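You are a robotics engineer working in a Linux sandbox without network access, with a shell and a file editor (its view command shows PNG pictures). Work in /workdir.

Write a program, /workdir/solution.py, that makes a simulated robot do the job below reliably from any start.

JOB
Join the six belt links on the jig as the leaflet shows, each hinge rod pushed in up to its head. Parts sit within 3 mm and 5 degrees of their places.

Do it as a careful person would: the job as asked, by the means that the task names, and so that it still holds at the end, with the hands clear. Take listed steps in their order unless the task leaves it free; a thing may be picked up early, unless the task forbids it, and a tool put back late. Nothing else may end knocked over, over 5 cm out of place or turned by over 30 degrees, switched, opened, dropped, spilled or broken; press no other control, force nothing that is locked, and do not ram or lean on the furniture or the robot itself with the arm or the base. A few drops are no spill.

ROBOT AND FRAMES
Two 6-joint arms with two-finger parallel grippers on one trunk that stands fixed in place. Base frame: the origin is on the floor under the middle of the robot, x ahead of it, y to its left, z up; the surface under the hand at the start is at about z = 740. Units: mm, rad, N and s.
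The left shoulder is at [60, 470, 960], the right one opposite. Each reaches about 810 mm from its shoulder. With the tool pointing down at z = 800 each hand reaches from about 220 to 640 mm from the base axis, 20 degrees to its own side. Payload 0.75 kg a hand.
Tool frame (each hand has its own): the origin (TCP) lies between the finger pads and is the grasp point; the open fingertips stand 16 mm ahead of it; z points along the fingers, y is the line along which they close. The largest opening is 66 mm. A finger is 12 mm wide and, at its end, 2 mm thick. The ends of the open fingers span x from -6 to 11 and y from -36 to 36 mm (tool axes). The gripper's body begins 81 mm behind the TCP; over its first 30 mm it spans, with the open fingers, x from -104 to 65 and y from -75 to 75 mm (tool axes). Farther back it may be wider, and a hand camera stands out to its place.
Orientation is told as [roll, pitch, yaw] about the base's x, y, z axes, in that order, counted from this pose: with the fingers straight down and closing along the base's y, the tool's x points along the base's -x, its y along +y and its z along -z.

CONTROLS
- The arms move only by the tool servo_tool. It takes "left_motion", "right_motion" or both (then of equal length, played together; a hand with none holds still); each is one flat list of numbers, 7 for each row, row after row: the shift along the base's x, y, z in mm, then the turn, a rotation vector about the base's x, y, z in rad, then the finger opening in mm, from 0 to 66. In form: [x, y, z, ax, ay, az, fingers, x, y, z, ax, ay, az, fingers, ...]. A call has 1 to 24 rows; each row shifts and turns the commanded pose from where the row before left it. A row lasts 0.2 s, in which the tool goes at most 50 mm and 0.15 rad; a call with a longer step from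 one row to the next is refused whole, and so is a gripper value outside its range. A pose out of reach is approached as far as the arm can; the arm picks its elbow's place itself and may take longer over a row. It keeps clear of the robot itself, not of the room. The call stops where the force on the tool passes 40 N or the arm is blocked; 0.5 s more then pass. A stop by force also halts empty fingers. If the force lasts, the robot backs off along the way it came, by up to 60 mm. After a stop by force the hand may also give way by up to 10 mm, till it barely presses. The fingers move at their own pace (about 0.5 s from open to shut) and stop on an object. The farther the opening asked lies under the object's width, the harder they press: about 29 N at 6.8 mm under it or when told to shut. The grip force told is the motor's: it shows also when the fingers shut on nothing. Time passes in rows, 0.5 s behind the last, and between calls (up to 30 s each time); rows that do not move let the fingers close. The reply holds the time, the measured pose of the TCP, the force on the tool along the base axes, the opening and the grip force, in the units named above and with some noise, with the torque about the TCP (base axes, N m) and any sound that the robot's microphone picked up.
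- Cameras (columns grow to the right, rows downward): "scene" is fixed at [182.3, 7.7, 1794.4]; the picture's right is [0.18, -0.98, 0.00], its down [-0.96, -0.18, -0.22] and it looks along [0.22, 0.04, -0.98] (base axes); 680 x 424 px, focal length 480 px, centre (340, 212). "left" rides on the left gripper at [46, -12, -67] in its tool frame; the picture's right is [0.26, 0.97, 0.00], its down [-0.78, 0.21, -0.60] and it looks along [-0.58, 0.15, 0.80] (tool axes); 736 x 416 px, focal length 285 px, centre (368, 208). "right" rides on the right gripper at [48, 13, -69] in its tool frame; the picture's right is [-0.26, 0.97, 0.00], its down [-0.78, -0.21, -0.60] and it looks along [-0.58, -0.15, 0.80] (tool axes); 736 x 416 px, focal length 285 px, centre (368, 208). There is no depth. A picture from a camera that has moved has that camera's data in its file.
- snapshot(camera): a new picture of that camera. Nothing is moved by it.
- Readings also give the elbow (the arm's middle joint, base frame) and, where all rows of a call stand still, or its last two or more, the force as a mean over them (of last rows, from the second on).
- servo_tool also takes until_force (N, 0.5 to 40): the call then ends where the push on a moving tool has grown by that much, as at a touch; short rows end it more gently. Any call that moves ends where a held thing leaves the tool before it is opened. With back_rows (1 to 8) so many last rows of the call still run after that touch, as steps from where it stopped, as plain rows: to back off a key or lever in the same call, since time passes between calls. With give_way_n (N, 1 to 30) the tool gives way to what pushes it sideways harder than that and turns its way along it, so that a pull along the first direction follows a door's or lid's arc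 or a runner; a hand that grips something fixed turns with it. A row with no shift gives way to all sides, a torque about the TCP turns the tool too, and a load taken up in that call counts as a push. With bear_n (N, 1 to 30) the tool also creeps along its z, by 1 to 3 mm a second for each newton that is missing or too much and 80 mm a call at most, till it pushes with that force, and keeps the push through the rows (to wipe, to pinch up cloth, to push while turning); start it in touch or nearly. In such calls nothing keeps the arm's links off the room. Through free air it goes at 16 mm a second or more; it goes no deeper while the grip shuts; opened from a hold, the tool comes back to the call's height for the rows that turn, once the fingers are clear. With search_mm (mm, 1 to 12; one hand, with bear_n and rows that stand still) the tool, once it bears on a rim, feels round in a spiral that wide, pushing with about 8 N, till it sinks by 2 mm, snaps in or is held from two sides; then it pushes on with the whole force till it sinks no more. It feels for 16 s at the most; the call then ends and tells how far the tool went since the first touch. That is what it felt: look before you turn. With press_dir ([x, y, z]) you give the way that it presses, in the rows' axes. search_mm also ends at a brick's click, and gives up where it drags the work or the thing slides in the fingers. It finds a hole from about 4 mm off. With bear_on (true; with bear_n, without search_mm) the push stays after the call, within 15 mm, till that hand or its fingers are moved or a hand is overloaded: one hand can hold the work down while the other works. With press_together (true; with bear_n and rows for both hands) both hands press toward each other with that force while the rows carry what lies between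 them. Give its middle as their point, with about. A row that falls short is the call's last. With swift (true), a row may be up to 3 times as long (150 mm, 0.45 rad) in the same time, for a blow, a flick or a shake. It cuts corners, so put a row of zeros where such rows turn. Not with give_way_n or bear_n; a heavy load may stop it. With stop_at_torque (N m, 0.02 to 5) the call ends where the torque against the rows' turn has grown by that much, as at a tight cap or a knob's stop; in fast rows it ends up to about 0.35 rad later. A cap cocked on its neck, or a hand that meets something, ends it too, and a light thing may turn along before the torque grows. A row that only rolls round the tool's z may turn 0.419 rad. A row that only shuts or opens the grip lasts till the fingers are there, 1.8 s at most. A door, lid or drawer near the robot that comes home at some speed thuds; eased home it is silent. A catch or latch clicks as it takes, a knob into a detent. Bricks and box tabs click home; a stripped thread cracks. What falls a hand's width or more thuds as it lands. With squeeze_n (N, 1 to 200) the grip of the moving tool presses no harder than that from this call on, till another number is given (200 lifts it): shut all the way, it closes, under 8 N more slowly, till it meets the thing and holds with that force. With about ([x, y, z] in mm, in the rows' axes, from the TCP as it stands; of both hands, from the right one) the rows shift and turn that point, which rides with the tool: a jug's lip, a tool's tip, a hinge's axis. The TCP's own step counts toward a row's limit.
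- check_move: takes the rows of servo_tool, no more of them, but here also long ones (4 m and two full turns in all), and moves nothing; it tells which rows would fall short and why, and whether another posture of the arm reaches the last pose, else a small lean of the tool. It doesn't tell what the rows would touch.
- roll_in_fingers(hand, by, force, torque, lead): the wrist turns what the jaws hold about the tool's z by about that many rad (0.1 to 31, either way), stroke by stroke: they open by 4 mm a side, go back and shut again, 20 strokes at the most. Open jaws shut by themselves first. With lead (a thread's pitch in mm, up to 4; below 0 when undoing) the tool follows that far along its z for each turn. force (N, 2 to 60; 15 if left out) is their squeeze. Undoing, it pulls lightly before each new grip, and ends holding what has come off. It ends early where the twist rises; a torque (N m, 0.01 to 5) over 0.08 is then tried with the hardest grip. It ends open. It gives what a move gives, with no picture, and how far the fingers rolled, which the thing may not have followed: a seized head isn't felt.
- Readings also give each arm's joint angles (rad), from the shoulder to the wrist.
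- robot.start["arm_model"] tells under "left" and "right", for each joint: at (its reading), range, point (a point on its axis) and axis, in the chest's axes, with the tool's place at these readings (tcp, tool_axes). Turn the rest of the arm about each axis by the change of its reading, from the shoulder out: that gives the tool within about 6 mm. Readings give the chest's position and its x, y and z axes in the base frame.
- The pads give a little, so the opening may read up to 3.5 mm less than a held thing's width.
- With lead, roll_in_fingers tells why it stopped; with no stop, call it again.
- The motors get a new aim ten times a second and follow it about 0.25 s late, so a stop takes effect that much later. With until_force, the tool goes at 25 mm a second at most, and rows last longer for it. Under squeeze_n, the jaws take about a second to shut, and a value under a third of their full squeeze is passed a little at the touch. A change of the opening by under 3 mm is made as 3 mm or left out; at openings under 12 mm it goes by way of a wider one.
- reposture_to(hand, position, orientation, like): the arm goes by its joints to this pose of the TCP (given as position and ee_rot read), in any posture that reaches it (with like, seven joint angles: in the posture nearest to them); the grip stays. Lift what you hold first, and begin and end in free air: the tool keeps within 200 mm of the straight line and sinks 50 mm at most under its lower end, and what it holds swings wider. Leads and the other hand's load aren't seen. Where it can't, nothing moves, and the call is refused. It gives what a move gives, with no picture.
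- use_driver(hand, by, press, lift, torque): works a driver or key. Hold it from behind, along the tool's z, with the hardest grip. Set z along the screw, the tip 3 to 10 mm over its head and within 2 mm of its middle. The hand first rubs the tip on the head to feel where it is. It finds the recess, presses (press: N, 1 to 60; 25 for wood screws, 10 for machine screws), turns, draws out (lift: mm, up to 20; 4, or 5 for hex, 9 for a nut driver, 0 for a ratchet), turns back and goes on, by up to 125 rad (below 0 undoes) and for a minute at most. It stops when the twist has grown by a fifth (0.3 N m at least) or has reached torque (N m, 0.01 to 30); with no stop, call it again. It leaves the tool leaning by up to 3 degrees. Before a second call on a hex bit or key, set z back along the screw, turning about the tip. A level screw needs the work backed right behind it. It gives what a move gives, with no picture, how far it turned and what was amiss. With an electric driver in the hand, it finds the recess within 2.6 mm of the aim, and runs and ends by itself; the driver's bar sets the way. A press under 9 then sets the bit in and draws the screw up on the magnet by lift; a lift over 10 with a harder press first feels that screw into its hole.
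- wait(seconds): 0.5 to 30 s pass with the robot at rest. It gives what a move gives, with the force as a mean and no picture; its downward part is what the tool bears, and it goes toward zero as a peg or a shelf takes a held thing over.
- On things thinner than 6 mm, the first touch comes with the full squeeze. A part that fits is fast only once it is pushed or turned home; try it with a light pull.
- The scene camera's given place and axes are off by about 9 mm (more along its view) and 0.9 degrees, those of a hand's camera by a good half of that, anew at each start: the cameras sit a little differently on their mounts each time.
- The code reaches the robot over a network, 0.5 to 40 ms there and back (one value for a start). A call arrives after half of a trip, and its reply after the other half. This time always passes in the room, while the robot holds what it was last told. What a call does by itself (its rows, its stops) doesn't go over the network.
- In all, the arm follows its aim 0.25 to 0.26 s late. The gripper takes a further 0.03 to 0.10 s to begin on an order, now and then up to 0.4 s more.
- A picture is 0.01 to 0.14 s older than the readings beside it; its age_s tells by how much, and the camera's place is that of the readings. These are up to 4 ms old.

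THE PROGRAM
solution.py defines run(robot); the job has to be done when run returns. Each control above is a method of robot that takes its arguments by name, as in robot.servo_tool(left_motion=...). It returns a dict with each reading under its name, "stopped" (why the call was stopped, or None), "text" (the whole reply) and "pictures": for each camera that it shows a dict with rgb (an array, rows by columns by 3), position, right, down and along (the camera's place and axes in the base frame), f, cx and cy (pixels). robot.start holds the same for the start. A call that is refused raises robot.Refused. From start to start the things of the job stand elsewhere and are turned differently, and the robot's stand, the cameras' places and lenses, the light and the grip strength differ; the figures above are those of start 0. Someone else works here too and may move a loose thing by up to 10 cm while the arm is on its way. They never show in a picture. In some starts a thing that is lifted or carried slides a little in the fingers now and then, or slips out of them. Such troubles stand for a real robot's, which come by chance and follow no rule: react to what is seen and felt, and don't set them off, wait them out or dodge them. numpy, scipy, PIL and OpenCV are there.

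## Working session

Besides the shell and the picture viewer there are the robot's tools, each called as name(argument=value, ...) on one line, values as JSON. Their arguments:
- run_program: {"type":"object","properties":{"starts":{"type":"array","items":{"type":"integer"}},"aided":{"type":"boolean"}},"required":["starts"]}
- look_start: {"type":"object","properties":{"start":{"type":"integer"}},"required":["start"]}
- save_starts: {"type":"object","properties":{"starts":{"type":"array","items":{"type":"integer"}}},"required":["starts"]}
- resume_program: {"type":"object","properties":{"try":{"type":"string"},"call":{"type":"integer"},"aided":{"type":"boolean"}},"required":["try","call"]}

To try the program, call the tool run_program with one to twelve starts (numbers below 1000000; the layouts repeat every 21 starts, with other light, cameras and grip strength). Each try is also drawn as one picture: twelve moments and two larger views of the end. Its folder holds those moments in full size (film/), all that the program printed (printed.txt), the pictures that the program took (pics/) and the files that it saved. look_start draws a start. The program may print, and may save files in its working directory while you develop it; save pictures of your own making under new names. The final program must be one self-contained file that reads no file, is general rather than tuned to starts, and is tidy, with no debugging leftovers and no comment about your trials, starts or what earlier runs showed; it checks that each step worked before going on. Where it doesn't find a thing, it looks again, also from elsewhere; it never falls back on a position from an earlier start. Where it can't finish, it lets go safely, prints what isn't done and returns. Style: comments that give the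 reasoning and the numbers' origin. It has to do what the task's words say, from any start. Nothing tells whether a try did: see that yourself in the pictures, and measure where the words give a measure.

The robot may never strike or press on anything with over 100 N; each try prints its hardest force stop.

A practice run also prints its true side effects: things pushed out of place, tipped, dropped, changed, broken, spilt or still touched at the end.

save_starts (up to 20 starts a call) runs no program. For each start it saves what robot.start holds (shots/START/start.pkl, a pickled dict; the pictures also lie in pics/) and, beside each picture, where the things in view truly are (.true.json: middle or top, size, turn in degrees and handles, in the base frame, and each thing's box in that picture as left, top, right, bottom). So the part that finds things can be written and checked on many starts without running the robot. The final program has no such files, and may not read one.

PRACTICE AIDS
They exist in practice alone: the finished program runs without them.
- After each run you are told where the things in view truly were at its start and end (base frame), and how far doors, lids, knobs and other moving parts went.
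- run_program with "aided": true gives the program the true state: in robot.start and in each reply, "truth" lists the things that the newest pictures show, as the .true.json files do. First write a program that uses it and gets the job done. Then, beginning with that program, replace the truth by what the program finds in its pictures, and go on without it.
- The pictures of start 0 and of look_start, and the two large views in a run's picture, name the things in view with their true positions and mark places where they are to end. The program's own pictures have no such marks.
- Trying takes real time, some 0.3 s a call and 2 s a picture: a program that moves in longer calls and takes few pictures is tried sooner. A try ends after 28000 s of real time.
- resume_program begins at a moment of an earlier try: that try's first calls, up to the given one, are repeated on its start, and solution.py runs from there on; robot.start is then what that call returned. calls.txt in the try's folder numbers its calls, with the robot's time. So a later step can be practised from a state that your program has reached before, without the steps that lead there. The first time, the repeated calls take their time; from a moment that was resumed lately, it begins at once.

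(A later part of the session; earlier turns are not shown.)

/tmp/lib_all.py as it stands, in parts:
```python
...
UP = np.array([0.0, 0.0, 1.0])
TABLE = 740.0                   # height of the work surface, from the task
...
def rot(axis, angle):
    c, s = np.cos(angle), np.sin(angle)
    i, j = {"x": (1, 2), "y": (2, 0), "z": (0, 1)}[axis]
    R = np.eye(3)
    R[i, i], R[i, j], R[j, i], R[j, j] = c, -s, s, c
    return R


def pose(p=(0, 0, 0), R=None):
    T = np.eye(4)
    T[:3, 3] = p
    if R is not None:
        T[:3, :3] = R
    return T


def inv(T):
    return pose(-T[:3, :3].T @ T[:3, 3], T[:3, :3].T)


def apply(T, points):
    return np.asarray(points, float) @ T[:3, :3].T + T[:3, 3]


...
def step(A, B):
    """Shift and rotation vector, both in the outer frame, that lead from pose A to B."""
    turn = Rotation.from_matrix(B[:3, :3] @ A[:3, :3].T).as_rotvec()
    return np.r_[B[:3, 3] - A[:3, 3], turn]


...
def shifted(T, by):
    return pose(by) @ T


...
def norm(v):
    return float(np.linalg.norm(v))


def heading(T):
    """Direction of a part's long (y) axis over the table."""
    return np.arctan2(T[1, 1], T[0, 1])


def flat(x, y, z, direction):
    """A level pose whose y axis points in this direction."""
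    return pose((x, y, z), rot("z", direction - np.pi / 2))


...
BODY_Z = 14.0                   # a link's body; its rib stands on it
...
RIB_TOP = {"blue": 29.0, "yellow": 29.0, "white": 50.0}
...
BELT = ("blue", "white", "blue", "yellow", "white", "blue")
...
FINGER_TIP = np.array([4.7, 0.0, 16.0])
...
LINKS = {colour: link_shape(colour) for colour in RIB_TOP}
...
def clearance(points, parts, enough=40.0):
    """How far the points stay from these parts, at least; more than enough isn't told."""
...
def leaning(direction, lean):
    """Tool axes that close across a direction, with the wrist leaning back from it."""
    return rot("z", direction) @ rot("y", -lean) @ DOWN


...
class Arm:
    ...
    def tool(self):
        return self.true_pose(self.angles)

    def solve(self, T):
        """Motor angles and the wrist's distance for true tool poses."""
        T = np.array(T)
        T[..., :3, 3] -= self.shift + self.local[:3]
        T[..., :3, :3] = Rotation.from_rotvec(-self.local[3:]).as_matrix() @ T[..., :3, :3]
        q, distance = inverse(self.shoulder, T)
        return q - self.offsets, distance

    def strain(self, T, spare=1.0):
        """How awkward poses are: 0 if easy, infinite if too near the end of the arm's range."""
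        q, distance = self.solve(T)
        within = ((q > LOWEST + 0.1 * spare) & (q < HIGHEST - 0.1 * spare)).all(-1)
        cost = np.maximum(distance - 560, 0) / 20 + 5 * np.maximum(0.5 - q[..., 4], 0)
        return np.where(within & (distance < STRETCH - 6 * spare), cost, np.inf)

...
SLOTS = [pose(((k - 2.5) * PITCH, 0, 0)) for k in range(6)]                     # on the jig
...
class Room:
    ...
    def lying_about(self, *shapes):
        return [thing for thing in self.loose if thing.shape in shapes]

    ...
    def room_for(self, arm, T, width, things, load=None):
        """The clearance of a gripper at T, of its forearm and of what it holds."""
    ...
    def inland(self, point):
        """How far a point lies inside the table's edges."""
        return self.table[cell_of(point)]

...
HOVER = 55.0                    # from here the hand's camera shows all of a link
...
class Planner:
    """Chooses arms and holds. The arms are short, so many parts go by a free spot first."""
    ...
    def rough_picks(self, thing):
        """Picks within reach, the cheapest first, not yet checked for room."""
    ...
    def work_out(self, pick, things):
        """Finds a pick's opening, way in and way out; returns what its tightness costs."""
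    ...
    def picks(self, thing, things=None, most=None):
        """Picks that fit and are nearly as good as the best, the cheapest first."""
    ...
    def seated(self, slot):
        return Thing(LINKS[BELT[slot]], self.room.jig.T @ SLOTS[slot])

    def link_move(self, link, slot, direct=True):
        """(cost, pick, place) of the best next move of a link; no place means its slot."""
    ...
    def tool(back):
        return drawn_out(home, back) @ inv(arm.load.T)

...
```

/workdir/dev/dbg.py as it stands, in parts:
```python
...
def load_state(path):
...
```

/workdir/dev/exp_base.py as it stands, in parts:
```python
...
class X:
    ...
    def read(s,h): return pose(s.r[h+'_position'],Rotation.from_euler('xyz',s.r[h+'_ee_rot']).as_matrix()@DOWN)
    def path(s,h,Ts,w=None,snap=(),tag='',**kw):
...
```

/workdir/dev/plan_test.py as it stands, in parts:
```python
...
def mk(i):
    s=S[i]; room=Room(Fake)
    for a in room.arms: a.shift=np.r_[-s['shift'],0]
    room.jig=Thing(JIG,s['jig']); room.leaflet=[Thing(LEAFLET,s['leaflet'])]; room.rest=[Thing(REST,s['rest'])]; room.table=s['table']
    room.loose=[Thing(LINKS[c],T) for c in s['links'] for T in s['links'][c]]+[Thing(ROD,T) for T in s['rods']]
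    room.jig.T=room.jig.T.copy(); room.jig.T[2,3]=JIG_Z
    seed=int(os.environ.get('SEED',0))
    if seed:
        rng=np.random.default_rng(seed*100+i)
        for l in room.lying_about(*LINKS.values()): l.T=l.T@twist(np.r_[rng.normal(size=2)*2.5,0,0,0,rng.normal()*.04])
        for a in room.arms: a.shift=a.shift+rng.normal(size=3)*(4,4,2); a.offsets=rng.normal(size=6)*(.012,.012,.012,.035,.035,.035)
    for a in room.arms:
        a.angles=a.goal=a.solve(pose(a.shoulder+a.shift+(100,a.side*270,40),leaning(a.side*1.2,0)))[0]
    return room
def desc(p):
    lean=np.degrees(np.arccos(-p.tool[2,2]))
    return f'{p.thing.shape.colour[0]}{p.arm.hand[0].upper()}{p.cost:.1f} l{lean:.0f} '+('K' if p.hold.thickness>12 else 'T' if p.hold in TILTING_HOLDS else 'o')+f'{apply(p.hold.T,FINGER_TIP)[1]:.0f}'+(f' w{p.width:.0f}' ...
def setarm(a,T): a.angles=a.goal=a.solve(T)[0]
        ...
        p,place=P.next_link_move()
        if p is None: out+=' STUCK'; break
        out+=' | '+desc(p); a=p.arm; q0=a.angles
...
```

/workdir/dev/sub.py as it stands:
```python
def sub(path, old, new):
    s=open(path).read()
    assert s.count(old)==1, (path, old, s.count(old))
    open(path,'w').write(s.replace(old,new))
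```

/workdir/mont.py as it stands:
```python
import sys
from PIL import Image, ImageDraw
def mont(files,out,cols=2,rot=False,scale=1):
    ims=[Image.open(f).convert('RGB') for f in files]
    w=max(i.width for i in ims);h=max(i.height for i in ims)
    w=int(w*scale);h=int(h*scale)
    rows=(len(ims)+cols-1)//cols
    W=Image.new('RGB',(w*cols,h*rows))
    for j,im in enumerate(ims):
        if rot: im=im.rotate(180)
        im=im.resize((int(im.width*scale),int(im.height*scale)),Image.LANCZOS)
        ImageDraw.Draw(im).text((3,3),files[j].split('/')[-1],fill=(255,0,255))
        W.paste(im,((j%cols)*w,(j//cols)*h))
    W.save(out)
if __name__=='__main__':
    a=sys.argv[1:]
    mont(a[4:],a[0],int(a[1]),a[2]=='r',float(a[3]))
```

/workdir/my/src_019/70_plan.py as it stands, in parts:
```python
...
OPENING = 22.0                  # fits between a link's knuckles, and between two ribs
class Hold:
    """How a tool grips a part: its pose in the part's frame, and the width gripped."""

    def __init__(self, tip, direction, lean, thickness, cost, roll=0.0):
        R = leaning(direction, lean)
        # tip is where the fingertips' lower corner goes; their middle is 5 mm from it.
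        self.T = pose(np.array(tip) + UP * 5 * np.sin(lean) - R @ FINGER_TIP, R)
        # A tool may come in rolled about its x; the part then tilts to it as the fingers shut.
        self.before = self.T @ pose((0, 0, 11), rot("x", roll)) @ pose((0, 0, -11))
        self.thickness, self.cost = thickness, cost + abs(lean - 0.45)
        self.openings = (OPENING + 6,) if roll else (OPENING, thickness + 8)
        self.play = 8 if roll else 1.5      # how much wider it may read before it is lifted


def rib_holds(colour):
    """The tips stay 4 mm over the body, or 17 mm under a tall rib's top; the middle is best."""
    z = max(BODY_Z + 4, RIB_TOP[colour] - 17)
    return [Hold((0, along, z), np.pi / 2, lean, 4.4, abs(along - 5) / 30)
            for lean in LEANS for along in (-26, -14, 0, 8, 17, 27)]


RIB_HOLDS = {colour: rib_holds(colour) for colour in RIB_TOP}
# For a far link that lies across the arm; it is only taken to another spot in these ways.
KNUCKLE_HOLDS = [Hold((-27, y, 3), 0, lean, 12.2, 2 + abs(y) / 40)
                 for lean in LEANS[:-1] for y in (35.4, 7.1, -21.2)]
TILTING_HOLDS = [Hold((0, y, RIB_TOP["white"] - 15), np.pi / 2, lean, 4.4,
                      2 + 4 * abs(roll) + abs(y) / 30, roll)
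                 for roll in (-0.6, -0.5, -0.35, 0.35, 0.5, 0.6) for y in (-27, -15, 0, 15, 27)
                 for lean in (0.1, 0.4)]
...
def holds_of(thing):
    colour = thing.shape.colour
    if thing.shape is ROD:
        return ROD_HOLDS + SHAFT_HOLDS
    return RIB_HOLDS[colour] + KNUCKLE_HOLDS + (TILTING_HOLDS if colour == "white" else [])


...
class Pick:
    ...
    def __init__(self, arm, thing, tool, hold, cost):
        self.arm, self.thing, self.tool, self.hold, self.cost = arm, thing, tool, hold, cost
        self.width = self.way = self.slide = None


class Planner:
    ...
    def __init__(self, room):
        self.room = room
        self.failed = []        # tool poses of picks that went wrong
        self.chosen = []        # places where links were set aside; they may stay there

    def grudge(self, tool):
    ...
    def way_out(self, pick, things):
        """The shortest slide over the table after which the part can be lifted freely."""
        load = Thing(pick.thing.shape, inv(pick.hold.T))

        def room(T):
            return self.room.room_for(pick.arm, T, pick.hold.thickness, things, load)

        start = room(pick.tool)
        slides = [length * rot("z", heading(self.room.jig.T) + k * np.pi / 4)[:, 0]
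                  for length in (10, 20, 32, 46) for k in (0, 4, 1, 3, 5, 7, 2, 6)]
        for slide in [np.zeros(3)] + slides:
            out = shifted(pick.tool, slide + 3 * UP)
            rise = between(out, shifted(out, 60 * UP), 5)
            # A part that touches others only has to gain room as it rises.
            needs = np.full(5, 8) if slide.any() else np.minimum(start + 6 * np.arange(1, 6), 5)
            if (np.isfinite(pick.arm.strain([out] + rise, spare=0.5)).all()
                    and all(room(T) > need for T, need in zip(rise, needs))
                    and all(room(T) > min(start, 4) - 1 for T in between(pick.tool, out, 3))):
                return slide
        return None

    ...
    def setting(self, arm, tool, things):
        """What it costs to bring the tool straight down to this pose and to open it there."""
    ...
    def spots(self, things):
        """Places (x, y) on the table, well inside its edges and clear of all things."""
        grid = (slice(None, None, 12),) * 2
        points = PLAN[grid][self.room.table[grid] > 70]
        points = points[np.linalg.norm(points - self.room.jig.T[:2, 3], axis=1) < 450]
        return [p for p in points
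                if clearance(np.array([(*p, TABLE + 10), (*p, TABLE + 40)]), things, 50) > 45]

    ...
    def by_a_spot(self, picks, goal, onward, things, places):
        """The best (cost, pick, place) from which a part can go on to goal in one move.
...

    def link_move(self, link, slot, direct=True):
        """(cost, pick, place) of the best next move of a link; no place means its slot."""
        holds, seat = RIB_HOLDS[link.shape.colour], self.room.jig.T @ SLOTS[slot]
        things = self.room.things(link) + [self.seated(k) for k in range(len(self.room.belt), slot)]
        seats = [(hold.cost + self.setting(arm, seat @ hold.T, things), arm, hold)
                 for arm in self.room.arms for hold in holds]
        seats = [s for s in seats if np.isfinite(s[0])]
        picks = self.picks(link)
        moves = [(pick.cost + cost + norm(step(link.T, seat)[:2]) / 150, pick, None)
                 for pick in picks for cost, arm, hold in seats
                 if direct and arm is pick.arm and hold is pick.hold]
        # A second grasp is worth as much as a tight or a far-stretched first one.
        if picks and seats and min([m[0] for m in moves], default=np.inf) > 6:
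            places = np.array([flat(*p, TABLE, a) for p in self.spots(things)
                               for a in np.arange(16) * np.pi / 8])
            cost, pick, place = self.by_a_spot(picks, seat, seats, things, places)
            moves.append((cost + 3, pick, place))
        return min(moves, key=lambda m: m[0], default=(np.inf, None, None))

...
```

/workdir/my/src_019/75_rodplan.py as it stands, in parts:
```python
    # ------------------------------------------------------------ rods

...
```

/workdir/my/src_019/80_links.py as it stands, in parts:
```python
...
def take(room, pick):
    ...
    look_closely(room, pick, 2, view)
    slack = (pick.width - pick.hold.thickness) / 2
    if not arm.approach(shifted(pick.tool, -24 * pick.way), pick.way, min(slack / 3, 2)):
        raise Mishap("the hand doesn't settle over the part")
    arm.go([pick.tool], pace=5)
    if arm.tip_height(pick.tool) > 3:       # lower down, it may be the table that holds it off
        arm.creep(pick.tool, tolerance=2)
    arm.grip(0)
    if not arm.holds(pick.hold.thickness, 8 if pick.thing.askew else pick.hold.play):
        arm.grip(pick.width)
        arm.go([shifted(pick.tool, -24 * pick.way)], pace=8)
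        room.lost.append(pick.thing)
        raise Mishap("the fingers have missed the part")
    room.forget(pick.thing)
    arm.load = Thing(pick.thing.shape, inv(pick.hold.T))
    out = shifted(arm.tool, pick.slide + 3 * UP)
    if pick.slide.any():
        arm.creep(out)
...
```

```bash
cd /workdir && grep -h "TAKE\|SURVEY" runs/019_start23/log.txt | cut -c1-170 | head -16; cat > /tmp/t.py <<'E'
import sys; sys.path.insert(0,'dev')
from dbg import *
for c in (47,83,121,168,214):
    fs=glob.glob(f'runs/019_start23/state_{c}.pkl')
    if not fs: continue
    room=load_state(fs[0]); P=Planner(room); n=len(room.belt)
    link=min(room.lying_about(LINKS['blue']),key=lambda l:norm(l.T[:2,3]-(535,0)))
    out=[]
    for k in range(n,6):
        things=room.things(link)+[P.seated(j) for j in range(n,k)]
        out.append(round(min([p.cost for p in P.picks(link,things,most=6)],default=np.inf),1))
    print(c,n,link.T[:2,3],out,P.link_move(link,5,direct=False)[0])
E
ls runs/019_start23/state_*; python /tmp/t.py
```

```text
[12|32] SURVEY belt 0 hinged [] links [('b', 377, -77), ('b', 541, 359), ('b', 535, 1), ('y', 378, 190), ('w', 416, 315), ('w', 561, 246)] rods 5 spotted 0
[27|75] SURVEY belt 0 hinged [] links [('b', 377, -77), ('b', 541, 359), ('b', 535, 1), ('y', 378, 190), ('w', 416, 315), ('w', 561, 246)] rods 5 spotted 0
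[42|118] SURVEY belt 0 hinged [] links [('b', 377, -77), ('b', 541, 359), ('b', 535, 1), ('y', 378, 190), ('w', 416, 315), ('w', 561, 246)] rods 5 spotted 0
[42|118] TAKE blue left cost 0.4 at [541.3 358.6 740. ] lean 10 tip [ 0.   8.  18.9] w 22.0 slide [0. 0. 0.] way [-0. -0. -1.]
[81|197] SURVEY belt 1 hinged [] links [('b', 377, -77), ('b', 535, 1), ('y', 378, 190), ('w', 416, 315), ('w', 561, 246)] rods 5 spotted 0
[81|197] TAKE white left cost 0.1 at [560.7 245.8 740. ] lean 28 tip [ 0.   8.  35.3] w 22.0 slide [0. 0. 0.] way [-0. -0. -1.]
[121|282] SURVEY belt 2 hinged [] links [('b', 377, -77), ('b', 535, 1), ('y', 378, 190), ('w', 416, 315)] rods 5 spotted 0
[121|282] TAKE blue right cost 2.2 at [376.6 -77.1 740. ] lean 20 tip [ 0.   0.  19.7] w 12.4 slide [-32.    0.2   0. ] way [-0. -0. -1.]
[168|384] SURVEY belt 3 hinged [] links [('b', 535, 1), ('y', 378, 190), ('w', 416, 315)] rods 5 spotted 0
[168|384] TAKE yellow left cost 0.5 at [378.2 189.7 740. ] lean 28 tip [ 0.   0.  20.3] w 22.0 slide [-10.    0.1   0. ] way [-0. -0. -1.]
[214|481] SURVEY belt 4 hinged [] links [('b', 535, 0), ('w', 416, 315)] rods 5 spotted 0
[214|481] TAKE white left cost 0.5 at [416.1 314.7 740. ] lean 46 tip [ 0.   0.  36.6] w 22.0 slide [0. 0. 0.] way [-0. -0. -1.]
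[256|568] SURVEY belt 5 hinged [] links [('b', 535, 0)] rods 5 spotted 0
[259|575] SURVEY belt 5 hinged [] links [('b', 535, 0)] rods 5 spotted 0
[262|581] SURVEY belt 5 hinged [] links [('b', 535, 0)] rods 5 spotted 0
[265|587] SURVEY belt 5 hinged [] links [('b', 535, 0)] rods 5 spotted 0
runs/019_start23/state_12.pkl
runs/019_start23/state_121.pkl
runs/019_start23/state_168.pkl
runs/019_start23/state_214.pkl
runs/019_start23/state_256.pkl
runs/019_start23/state_259.pkl
runs/019_start23/state_262.pkl
runs/019_start23/state_265.pkl
runs/019_start23/state_268.pkl
runs/019_start23/state_27.pkl
runs/019_start23/state_271.pkl
runs/019_start23/state_274.pkl
runs/019_start23/state_277.pkl
runs/019_start23/state_280.pkl
runs/019_start23/state_283.pkl
runs/019_start23/state_42.pkl
runs/019_start23/state_81.pkl
121 2 [534.85   0.52] [np.float64(4.8), np.float64(4.8), np.float64(5.5), inf] 11.342632944117117
168 3 [534.81   0.55] [inf, inf, inf] inf
214 4 [534.8    0.44] [inf, inf] inf
```

```bash
cd /workdir && cat > /tmp/t.py <<'E'
import sys; sys.path.insert(0,'dev')
from dbg import *
for c in (121,168,256):
    room=load_state(f'runs/019_start23/state_{c}.pkl'); P=Planner(room); n=len(room.belt)
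    link=min(room.lying_about(LINKS['blue']),key=lambda l:norm(l.T[:2,3]-(535,0)))
    print(c,np.degrees(heading(link.T)),room.jig.T[:3,3],room.leaflet[0].T[:2,3])
    things=room.things(link)
    for p in P.rough_picks(link)[:22]:
        rooms=[min(room.room_for(p.arm,shifted(p.tool,-b*way),w,things) for b in (0,12,24,40,HOVER)) for w in p.hold.openings for way in (-UP,p.tool[:3,2])]
        st=[float(p.arm.strain(shifted(p.tool,-HOVER*way),spare=0.5)) for way in (-UP,p.tool[:3,2])]
        c0=p.cost; e=P.work_out(p,things)
        if max(rooms)>0: print('  ',p.arm.hand,f'{c0:.1f} lean {np.degrees(np.arccos(-p.tool[2,2])):.0f} th {p.hold.thickness} tip',apply(p.hold.T,FINGER_TIP),'rooms',np.array(rooms),'hover strain',np.array(st),'extra',round(e,1),p.slide,'dist %.0f'%p.arm.solve(p.tool)[1])
E
python /tmp/t.py
```

```text
121 6.386097104508772 [447.42  -5.41 785.  ] [638.  56.]
168 6.429954390181587 [447.42  -5.41 785.  ] [638.  56.]
256 6.622702572515477 [447.42  -5.41 785.  ] [638.  56.]
```

```bash
cd /workdir && cat > /tmp/t.py <<'E'
import sys; sys.path.insert(0,'dev')
from dbg import *
for c in (121,168,256):
    room=load_state(f'runs/019_start23/state_{c}.pkl'); P=Planner(room); n=len(room.belt)
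    link=min(room.lying_about(LINKS['blue']),key=lambda l:norm(l.T[:2,3]-(535,0)))
    things=room.things(link); print(c,len(P.rough_picks(link)))
    for p in P.rough_picks(link):
        rooms=[min(room.room_for(p.arm,shifted(p.tool,-b*way),w,things) for b in (0,12,24,40,HOVER)) for w in p.hold.openings for way in (-UP,p.tool[:3,2])]
        st=[float(p.arm.strain(shifted(p.tool,-HOVER*way),spare=0.5)) for way in (-UP,p.tool[:3,2])]
        c0=p.cost; e=P.work_out(p,things)
        if max(rooms)>-3: print('  ',p.arm.hand,f'{c0:.1f} lean {np.degrees(np.arccos(-p.tool[2,2])):.0f} th {p.hold.thickness} tip',apply(p.hold.T,FINGER_TIP),'rooms',np.array(rooms),'hover strain',np.array(st),'extra',round(e,1),p.slide,'dist %.0f'%p.arm.solve(p.tool)[1])
E
python /tmp/t.py; python mont.py my/a.png 2 n 1 runs/019_start23/pics/$(ls runs/019_start23/pics | grep scene.png | tail -1) runs/019_start23/pics/$(ls runs/019_start23/pics | grep scene.png | head -2 | tail -1)
```

```text
121 48
   left 0.8 lean 41 th 4.4 tip [ 0.    0.   21.28] rooms [-2.92 -2.92 -2.39 -2.39] hover strain [0.3 0. ] extra inf None dist 567
   right 0.8 lean 41 th 4.4 tip [ 0.    0.   21.28] rooms [-2.92 -2.92 -2.39 -2.39] hover strain [0.38 0.  ] extra inf None dist 568
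   left 0.9 lean 41 th 4.4 tip [ 0.    8.   21.28] rooms [-2.14 -2.14 -2.14 -2.14] hover strain [0.48 0.  ] extra inf None dist 570
   right 1.0 lean 41 th 4.4 tip [ 0.    8.   21.28] rooms [-2.14 -2.14 -2.14 -2.14] hover strain [0.64 0.  ] extra inf None dist 573
   left 1.0 lean 35 th 4.4 tip [ 0.    0.   20.87] rooms [-1.94 -1.94 -1.94 -1.94] hover strain [0.75 0.  ] extra inf None dist 574
   left 1.2 lean 35 th 4.4 tip [ 0.    8.   20.87] rooms [-1.72 -1.72 -1.72 -1.72] hover strain [0.95 0.18] extra inf None dist 578
   left 1.2 lean 35 th 4.4 tip [  0.   -14.    20.87] rooms [-1.44 -1.44 -1.44 -1.44] hover strain [0.42 0.  ] extra inf None dist 568
   right 1.3 lean 35 th 4.4 tip [ 0.    0.   20.87] rooms [-1.94 -1.94 -1.94 -1.94] hover strain [1.01 0.  ] extra inf None dist 579
   right 1.3 lean 35 th 4.4 tip [  0.   -14.    20.87] rooms [-1.44 -1.44 -1.44 -1.44] hover strain [0.55 0.  ] extra inf None dist 570
   left 1.4 lean 41 th 4.4 tip [ 0.   17.   21.28] rooms [-2.13 -2.13 -2.13 -2.13] hover strain [0.7 0. ] extra inf None dist 574
   left 1.6 lean 28 th 4.4 tip [  0.   -14.    20.35] rooms [-1.24 -1.24 -1.24 -1.24] hover strain [1.01 0.37] extra inf None dist 578
   left 2.2 lean 28 th 12.2 tip [-27.     7.1    5.35] rooms [ 2.85 -1.66  2.85 -1.66] hover strain [0. 0.] extra inf None dist 554
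   left 2.3 lean 35 th 12.2 tip [-27.     7.1    5.87] rooms [ 0.76 -2.17  0.76 -2.17] hover strain [0. 0.] extra inf None dist 539
   left 2.5 lean 20 th 4.4 tip [  0.   -26.    19.71] rooms [-0.73 -0.73 -0.73 -0.73] hover strain [1.45 0.97] extra inf None dist 586
   right 2.8 lean 41 th 12.2 tip [-27.     7.1    6.28] rooms [1.5 1.5 1.5 1.5] hover strain [0.26 0.  ] extra inf None dist 567
   left 2.9 lean 20 th 12.2 tip [-27.     7.1    4.71] rooms [-2.17 -2.17 -2.17 -2.17] hover strain [0.72 0.05] extra inf None dist 573
   right 3.1 lean 35 th 12.2 tip [-27.     7.1    5.87] rooms [7.97 7.97 7.97 7.97] hover strain [0.72 0.  ] extra 1.7 [10.   -0.07  0.  ] dist 575
   left 3.1 lean 35 th 12.2 tip [-27.    35.4    5.87] rooms [1.27 1.17 1.27 1.17] hover strain [0. 0.] extra inf None dist 561
   left 3.7 lean 28 th 12.2 tip [-27.    35.4    5.35] rooms [-0.4 -0.4 -0.4 -0.4] hover strain [0.76 0.  ] extra inf None dist 575
168 47
   left 1.0 lean 35 th 4.4 tip [ 0.    0.   20.87] rooms [-2.84 -2.84 -2.84 -2.84] hover strain [0.76 0.01] extra inf None dist 574
   left 1.2 lean 35 th 4.4 tip [ 0.    8.   20.87] rooms [-2.27 -2.27 -2.27 -2.27] hover strain [0.95 0.18] extra inf None dist 578
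   right 1.3 lean 35 th 4.4 tip [ 0.    0.   20.87] rooms [-2.84 -2.84 -2.84 -2.84] hover strain [1.04 0.  ] extra inf None dist 580
   left 2.2 lean 28 th 12.2 tip [-27.     7.1    5.35] rooms [ 2.89 -1.69  2.89 -1.69] hover strain [0. 0.] extra inf None dist 554
   left 2.3 lean 35 th 12.2 tip [-27.     7.1    5.87] rooms [ 0.73 -2.2   0.73 -2.2 ] hover strain [0. 0.] extra inf None dist 539
   right 2.8 lean 41 th 12.2 tip [-27.     7.1    6.28] rooms [1.5 1.5 1.5 1.5] hover strain [0.31 0.  ] extra inf None dist 568
   left 2.9 lean 20 th 12.2 tip [-27.     7.1    4.71] rooms [-2.19 -2.19 -2.19 -2.19] hover strain [0.71 0.04] extra inf None dist 573
   left 3.1 lean 35 th 12.2 tip [-27.    35.4    5.87] rooms [1.28 1.15 1.28 1.15] hover strain [0. 0.] extra inf None dist 561
   left 3.7 lean 28 th 12.2 tip [-27.    35.4    5.35] rooms [-0.47 -0.47 -0.47 -0.47] hover strain [0.75 0.  ] extra inf None dist 575
256 44
   left 1.2 lean 35 th 4.4 tip [ 0.    0.   20.87] rooms [-2.84 -2.84 -2.84 -2.84] hover strain [0.89 0.15] extra inf None dist 577
   right 1.3 lean 35 th 4.4 tip [ 0.    0.   20.87] rooms [-2.84 -2.84 -2.84 -2.84] hover strain [1.03 0.  ] extra inf None dist 579
   left 2.2 lean 28 th 12.2 tip [-27.     7.1    5.35] rooms [ 2.87 -2.05  2.87 -2.05] hover strain [0. 0.] extra inf None dist 555
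   left 2.3 lean 35 th 12.2 tip [-27.     7.1    5.87] rooms [ 0.37 -1.84  0.37 -1.84] hover strain [0. 0.] extra inf None dist 540
   left 3.0 lean 20 th 12.2 tip [-27.     7.1    4.71] rooms [-1.83 -2.06 -1.83 -2.06] hover strain [0.77 0.09] extra inf None dist 574
   left 3.1 lean 35 th 12.2 tip [-27.    35.4    5.87] rooms [1.54 0.89 1.54 0.89] hover strain [0.01 0.  ] extra inf None dist 561
   left 3.7 lean 28 th 12.2 tip [-27.    35.4    5.35] rooms [-0.2 -0.2 -0.2 -0.2] hover strain [0.79 0.  ] extra inf None dist 575
```

View /workdir/my/a.png

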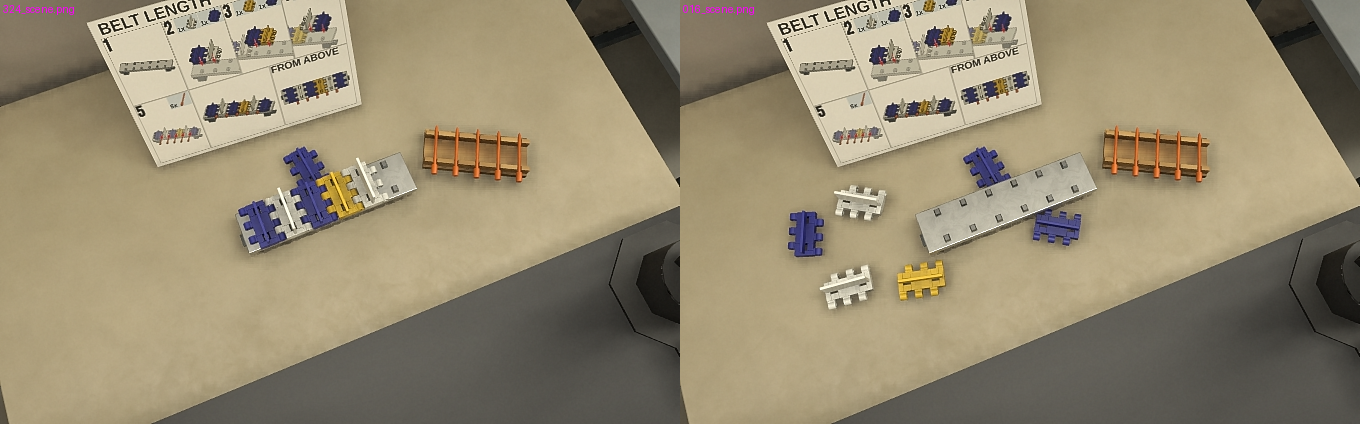

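```bash
cd /workdir && python - <<'E'
import sys; sys.path.insert(0,'dev')
from sub import sub
f='src/70_plan.py'
sub(f,'''    def __init__(self, tip, direction, lean, thickness, cost, roll=0.0):
        R = leaning(direction, lean)
        # tip is where the fingertips' lower corner goes; their middle is 5 mm from it.
        self.T = pose(np.array(tip) + UP * 5 * np.sin(lean) - R @ FINGER_TIP, R)
        # A tool may come in rolled about its x; the part then tilts to it as the fingers shut.
        self.before = self.T @ pose((0, 0, 11), rot("x", roll)) @ pose((0, 0, -11))
        self.thickness, self.cost = thickness, cost + abs(lean - 0.45)
        self.openings = (OPENING + 6,) if roll else (OPENING, thickness + 8)
        self.play = 8 if roll else 1.5      # how much wider it may read before it is lifted


def rib_holds(colour):
    """The tips stay 4 mm over the body, or 17 mm under a tall rib's top; the middle is best."""
    z = max(BODY_Z + 4, RIB_TOP[colour] - 17)
    return [Hold((0, along, z), np.pi / 2, lean, 4.4, abs(along - 5) / 30)
            for lean in LEANS for along in (-26, -14, 0, 8, 17, 27)]


RIB_HOLDS = {colour: rib_holds(colour) for colour in RIB_TOP}
# For a far link that lies across the arm; it is only taken to another spot in these ways.
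KNUCKLE_HOLDS''','''    def __init__(self, tip, direction, lean, thickness, cost, roll=0.0, turn=0.0):
        R = leaning(direction, lean)
        # tip is where the fingertips' lower corner goes; their middle is 5 mm from it.
        self.T = pose(np.array(tip) + UP * 5 * np.sin(lean) - R @ FINGER_TIP, R)
        # A tool may come in rolled about its x or turned over the table; the part then tilts
        # or turns to it as the fingers shut.
        self.before = (pose(tip, rot("z", turn)) @ inv(pose(tip)) @ self.T
                       @ pose((0, 0, 11), rot("x", roll)) @ pose((0, 0, -11)))
        self.square = not (roll or turn)
        self.thickness, self.cost = thickness, cost + abs(lean - 0.45)
        self.openings = (OPENING, thickness + 8) if self.square else (OPENING + 6,)


# The tips stay 4 mm over the body, or 17 mm under a tall rib's top; the rib's middle is best.
RIB_GRIP = {colour: max(BODY_Z + 4, top - 17) for colour, top in RIB_TOP.items()}
RIB_HOLDS = {colour: [Hold((0, y, z), np.pi / 2, lean, 4.4, abs(y - 5) / 30)
                      for lean in LEANS for y in (-26, -14, 0, 8, 17, 27)]
             for colour, z in RIB_GRIP.items()}
# For a far or hemmed-in link; it is only taken to another spot in these three ways.
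TURNING_HOLDS = {colour: [Hold((0, y, z), np.pi / 2, lean, 4.4, 1.5 + 3 * abs(turn) + abs(y) / 30,
                               turn=turn)
                          for turn in (-0.5, -0.25, 0.25, 0.5) for y in (-24, 0, 24)
                          for lean in LEANS[1:-1]]
                 for colour, z in RIB_GRIP.items()}
KNUCKLE_HOLDS''')
sub(f,'''    return RIB_HOLDS[colour] + KNUCKLE_HOLDS + (TILTING_HOLDS if colour == "white" else [])
''','''    return (RIB_HOLDS[colour] + TURNING_HOLDS[colour] + KNUCKLE_HOLDS
            + (TILTING_HOLDS if colour == "white" else []))
''')
sub(f,'''        start = room(pick.tool)
''','''        start = room(pick.tool)
        if start < 1 and not pick.hold.square:
            return None         # it has no room to come round
''')
sub('src/80_links.py','''    if not arm.holds(pick.hold.thickness, 8 if pick.thing.askew else pick.hold.play):
''','''    # A part that has yet to come round to the fingers reads wider, till it is lifted.
    if not arm.holds(pick.hold.thickness, 1.5 if pick.hold.square and not pick.thing.askew else 8):
''')
s=open(f).read()
a=s.index('    def link_move('); b=s.index('    # ------------------------------------------------------------ rods') if '------ rods' in s else len(s)
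s=s[:a]+'''    def to_come(self, slot):
        """The links that will be set on the jig before this slot's."""
        return [self.seated(k) for k in range(len(self.room.belt), slot)]

    def link_move(self, link, slot, direct=True):
        """(cost, pick, place) of the best next move of a link; no place means its slot."""
        holds, seat = RIB_HOLDS[link.shape.colour], self.room.jig.T @ SLOTS[slot]
        things = self.room.things(link) + self.to_come(slot)
        seats = [(hold.cost + self.setting(arm, seat @ hold.T, things), arm, hold)
                 for arm in self.room.arms for hold in holds]
        seats = [s for s in seats if np.isfinite(s[0])]
        picks = self.picks(link)
        moves = [(pick.cost + cost + norm(step(link.T, seat)[:2]) / 150, pick, None)
                 for pick in picks for cost, arm, hold in seats
                 if direct and arm is pick.arm and hold is pick.hold]
        # A second grasp is worth as much as a tight or a far-stretched first one.
        if picks and seats and min([m[0] for m in moves], default=np.inf) > 6:
            things = self.room.things(link) + self.to_come(len(BELT) - 1)
            places = np.array([flat(*p, TABLE, a) for p in self.spots(things)
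                               for a in np.arange(16) * np.pi / 8])
            cost, pick, place = self.by_a_spot(picks, seat, seats, things, places)
            moves.append((cost + 3, pick, place))
        return min(moves, key=lambda m: m[0], default=(np.inf, None, None))

    def urgency(self, link):
        """How much a link should go before the others; 0 if it can wait.

        One that lies askew may lie on another part or on the jig. One that lies near the jig
        may be hard to get once the belt has grown.
        """
        if link.askew:
            return 100.0
        if clearance(link.T[None, :3, 3], [self.room.jig], 150) >= 150:
            return 0.0
        last = max(k for k, colour in enumerate(BELT) if colour == link.shape.colour)
        fixed = self.room.things(*self.room.loose)
        now, then = (min([pick.cost for pick in self.picks(link, things, most=6)], default=10)
                     for things in (fixed, fixed + self.to_come(last)))
        return then if then > max(now + 0.5, 2.5) else 0.0

    def next_link_move(self):
        """(pick, place) of the next move: a link for the next slot, or one that can't wait."""
        room, slot = self.room, len(self.room.belt)
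        links, wanted = room.lying_about(*LINKS.values()), room.lying_about(LINKS[BELT[slot]])

        def move(link):
            own = BELT.index(link.shape.colour, slot)
            return self.link_move(link, own, direct=own == slot)

        def in_the_way(link):
            return any(self.picks(other, room.things(other, link), most=1) for other in wanted)

        urgent = {link: self.urgency(link) for link in links}
        groups = [[link] for link in sorted(filter(urgent.get, links), key=urgent.get)[::-1]]
        for group in groups + [wanted, filter(in_the_way, set(links) - set(wanted))]:
            cost, pick, place = min(map(move, group), key=lambda m: m[0], default=(np.inf,) * 3)
            if np.isfinite(cost):
                return pick, place
        return None, None

'''+s[b:]
s=s.replace('''        self.chosen = []        # places where links were set aside; they may stay there
''','')
open(f,'w').write(s)
f='dev/plan_test.py'
sub(f,'''        for a in room.arms: a.shift=a.shift+rng''','''        if seed>=10:
            l=room.lying_about(*LINKS.values())[rng.integers(6)]
            for _ in range(200):
                a=rng.uniform(0,6.283); T=shifted(l.T,rng.uniform(50,100)*np.r_[np.cos(a),np.sin(a),0])@pose(R=rot('z',rng.normal()*.3))
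                if clearance(apply(T,l.shape.skin),room.things(l))>5 and room.inland(T[:3,3])>50 and clearance(np.array([T[:3,3]+(0,0,40)]),[room.jig])>10: l.T=T; break
        for a in room.arms: a.shift=a.shift+rng''')
sub(f,'''('K' if p.hold.thickness>12 else 'T' if p.hold in TILTING_HOLDS else 'o')''','''('K' if p.hold.thickness>12 else 'T' if p.hold in TILTING_HOLDS else 'o' if p.hold.square else 'Y')''')
sub(f,'''out+=' STUCK'; break''','''out+=' STUCK '+str([(l.shape.colour[0],*l.T[:2,3].round().tolist(),round(np.degrees(heading(l.T)))) for l in room.lying_about(*LINKS.values())]); break''')
E
tail -5 src/70_plan.py; head -3 src/75_rodplan.py; (SEED=1 python dev/plan_test.py 0 1 2 3 4 5 6 7 8 9 > /tmp/a.txt 2>&1 & SEED=1 python dev/plan_test.py 10 11 12 13 14 15 16 17 18 19 > /tmp/b.txt 2>&1; wait); cat /tmp/a.txt /tmp/b.txt | sed 's/ h[0-9]*//g'
```

```text
            cost, pick, place = min(map(move, group), key=lambda m: m[0], default=(np.inf,) * 3)
            if np.isfinite(cost):
                return pick, place
        return None, None

    # ------------------------------------------------------------ rods

    def runs(self, hinge, holds, backs, width, without):
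0: | wL2.4 l28 o8 sl32 >[108, 87] | bL0.1 l28 o8 | wL0.1 l28 o8 | bL0.6 l20 o8 sl10 | yL0.1 l28 o8 | wL0.4 l41 o0 | bL1.0 l46 o-14 27s
1: | bR1.9 l28 o17 sl20 >[-132, 138] | wL1.0 l35 o8 w12 sl20 >[108, 138] | bL0.1 l28 o8 | wL0.5 l28 o8 sl10 | bR0.1 l28 o8 | yL1.0 l46 o-14 | wL0.3 l35 o8 >[-108, -6] | wR0.1 l28 o8 | bL0.1 l28 o8 >[-108, 90] | bR0.1 l28 o8 35s
2: | bL3.0 l28 o-14 | wL0.1 l28 o8 | bL0.4 l10 o0 | yL0.5 l28 o0 sl10 | wL0.5 l46 o0 | bR2.3 l20 o-14 w12 sl32 25s
3: | bL0.3 l35 o8 | wL0.4 l41 o8 | bR1.1 l41 o0 | yL0.1 l28 o8 >[-132, 128] | yR0.3 l35 o8 | wL0.1 l28 o8 >[-108, 80] | wR0.2 l28 o8 | bL0.5 l41 o0 >[-108, 8] | bR0.1 l28 o8 28s
4: | bL0.1 l28 o8 | wL0.1 l28 o8 | bL0.1 l28 o8 | yL0.1 l28 o8 | wL0.3 l35 o8 | bL0.2 l20 o8 >[-112, -13] | bR0.1 l28 o8 23s
5: | bL0.1 l28 o8 | wL0.1 l28 o8 | bR0.2 l28 o0 >[-120, -64] | bL0.4 l41 o8 | yL0.5 l46 o0 | wL0.1 l28 o8 >[-120, 32] | wR0.9 l46 o0 | bL2.5 l35 K7 >[-96, -64] | bR0.4 l41 o0 24s
6: | wL0.9 l28 o0 w12 sl20 >[109, 146] | bL0.2 l20 o8 | wL0.1 l28 o8 | bL0.4 l41 o8 | yL0.1 l28 o8 | wL0.1 l28 o8 | bL2.5 l10 K7 >[133, 218] | bL0.5 l46 o8 23s
7: | wL3.0 l35 K7 >[85, 240] | bL1.2 l35 o0 | wR0.4 l41 o0 | bL0.1 l28 o8 >[-107, 96] | bR0.1 l28 o8 | yR1.6 l46 o-26 | wL0.6 l41 o0 >[-107, 48] | wR0.1 l28 o8 | bL0.1 l28 o8 >[-107, 96] | bR0.1 l28 o8 30s
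8: | bL0.1 l28 o8 | wL0.1 l28 o8 | bL0.1 l28 o8 | yL0.3 l35 o8 | wL1.0 l46 o-14 | bL0.1 l28 o8 >[-116, 91] | bR0.1 l28 o8 26s
9: | bL0.2 l20 o8 | wL0.1 l28 o8 | bL0.1 l28 o8 | yL0.1 l28 o8 | wL0.1 l28 o8 | bL0.1 l28 o8 18s
10: | bL2.4 l28 o0 w12 sl32 | wL0.5 l28 o8 | bL0.7 l46 o8 | yL0.5 l46 o0 | wL1.4 l46 o-26 | bL0.2 l20 o8 >[-125, 42] | bR0.4 l41 o8 22s
11: | bL0.5 l28 o8 sl10 | wL0.1 l28 o8 | bL0.1 l28 o8 | yL0.1 l28 o8 | wL0.3 l35 o8 | bL0.5 l46 o0 20s
12: | bL0.1 l28 o8 | wL0.1 l28 o8 | bL0.1 l28 o8 | yL0.1 l28 o8 | wR0.9 l28 o0 sl20 | bL0.2 l20 o8 >[-100, 5] | bR0.1 l28 o8 27s
13: | bL0.2 l20 o8 | wL0.1 l28 o8 | bL0.4 l41 o0 | yL0.4 l10 o8 >[-158, 163] | yR0.1 l28 o8 | wR1.0 l28 o0 w12 sl20 | bL0.4 l10 o8 >[-110, 67] | bR0.1 l28 o8 34s
14: | bL0.1 l28 o8 | wL0.1 l28 o8 | bL0.5 l41 o8 | yL0.1 l28 o8 | wL0.8 l35 o0 | bL0.6 l0 o8 >[-109, 1] | bR0.1 l28 o8 20s
15: | bL0.1 l28 o8 | wL0.1 l28 o8 | bL0.4 l41 o8 | yL0.5 l46 o0 | wL0.2 l20 o8 >[-113, 82] | wR0.3 l35 o8 | bL0.1 l28 o8 >[-113, 34] | bR0.1 l28 o8 28s
16: | wL6.2 l41 T-27 w28 >[-100, 184] | bL0.1 l28 o8 w12 | wL0.3 l35 o0 | bL1.7 l35 o-14 | yL0.1 l28 o8 >[-124, 112] | yR0.3 l35 o8 | wR0.2 l28 o8 | bL2.3 l20 K7 >[-100, 16] | bR0.2 l20 o8 25s
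17: | bL0.1 l28 o8 | wL0.1 l28 o8 w12 | bL0.2 l20 o8 | yL0.5 l46 o8 | wL0.3 l35 o8 | bL1.4 l28 o-14 18s
18: | bL0.4 l10 o0 | wL0.2 l28 o8 | bL0.9 l28 o0 sl20 | yL0.5 l46 o0 | wL0.2 l20 o8 >[-112, 37] | wR0.1 l28 o8 | bL0.4 l35 o0 >[-112, -11] | bR0.1 l28 o8 25s
19: | bL0.1 l28 o8 | wL0.1 l28 o8 | bL0.1 l28 o8 | yL0.5 l46 o8 | wL1.1 l28 o8 >[-98, 0] | wR0.1 l28 o8 | bL0.1 l28 o8 >[-98, 0] | bR0.1 l28 o8 25s
```

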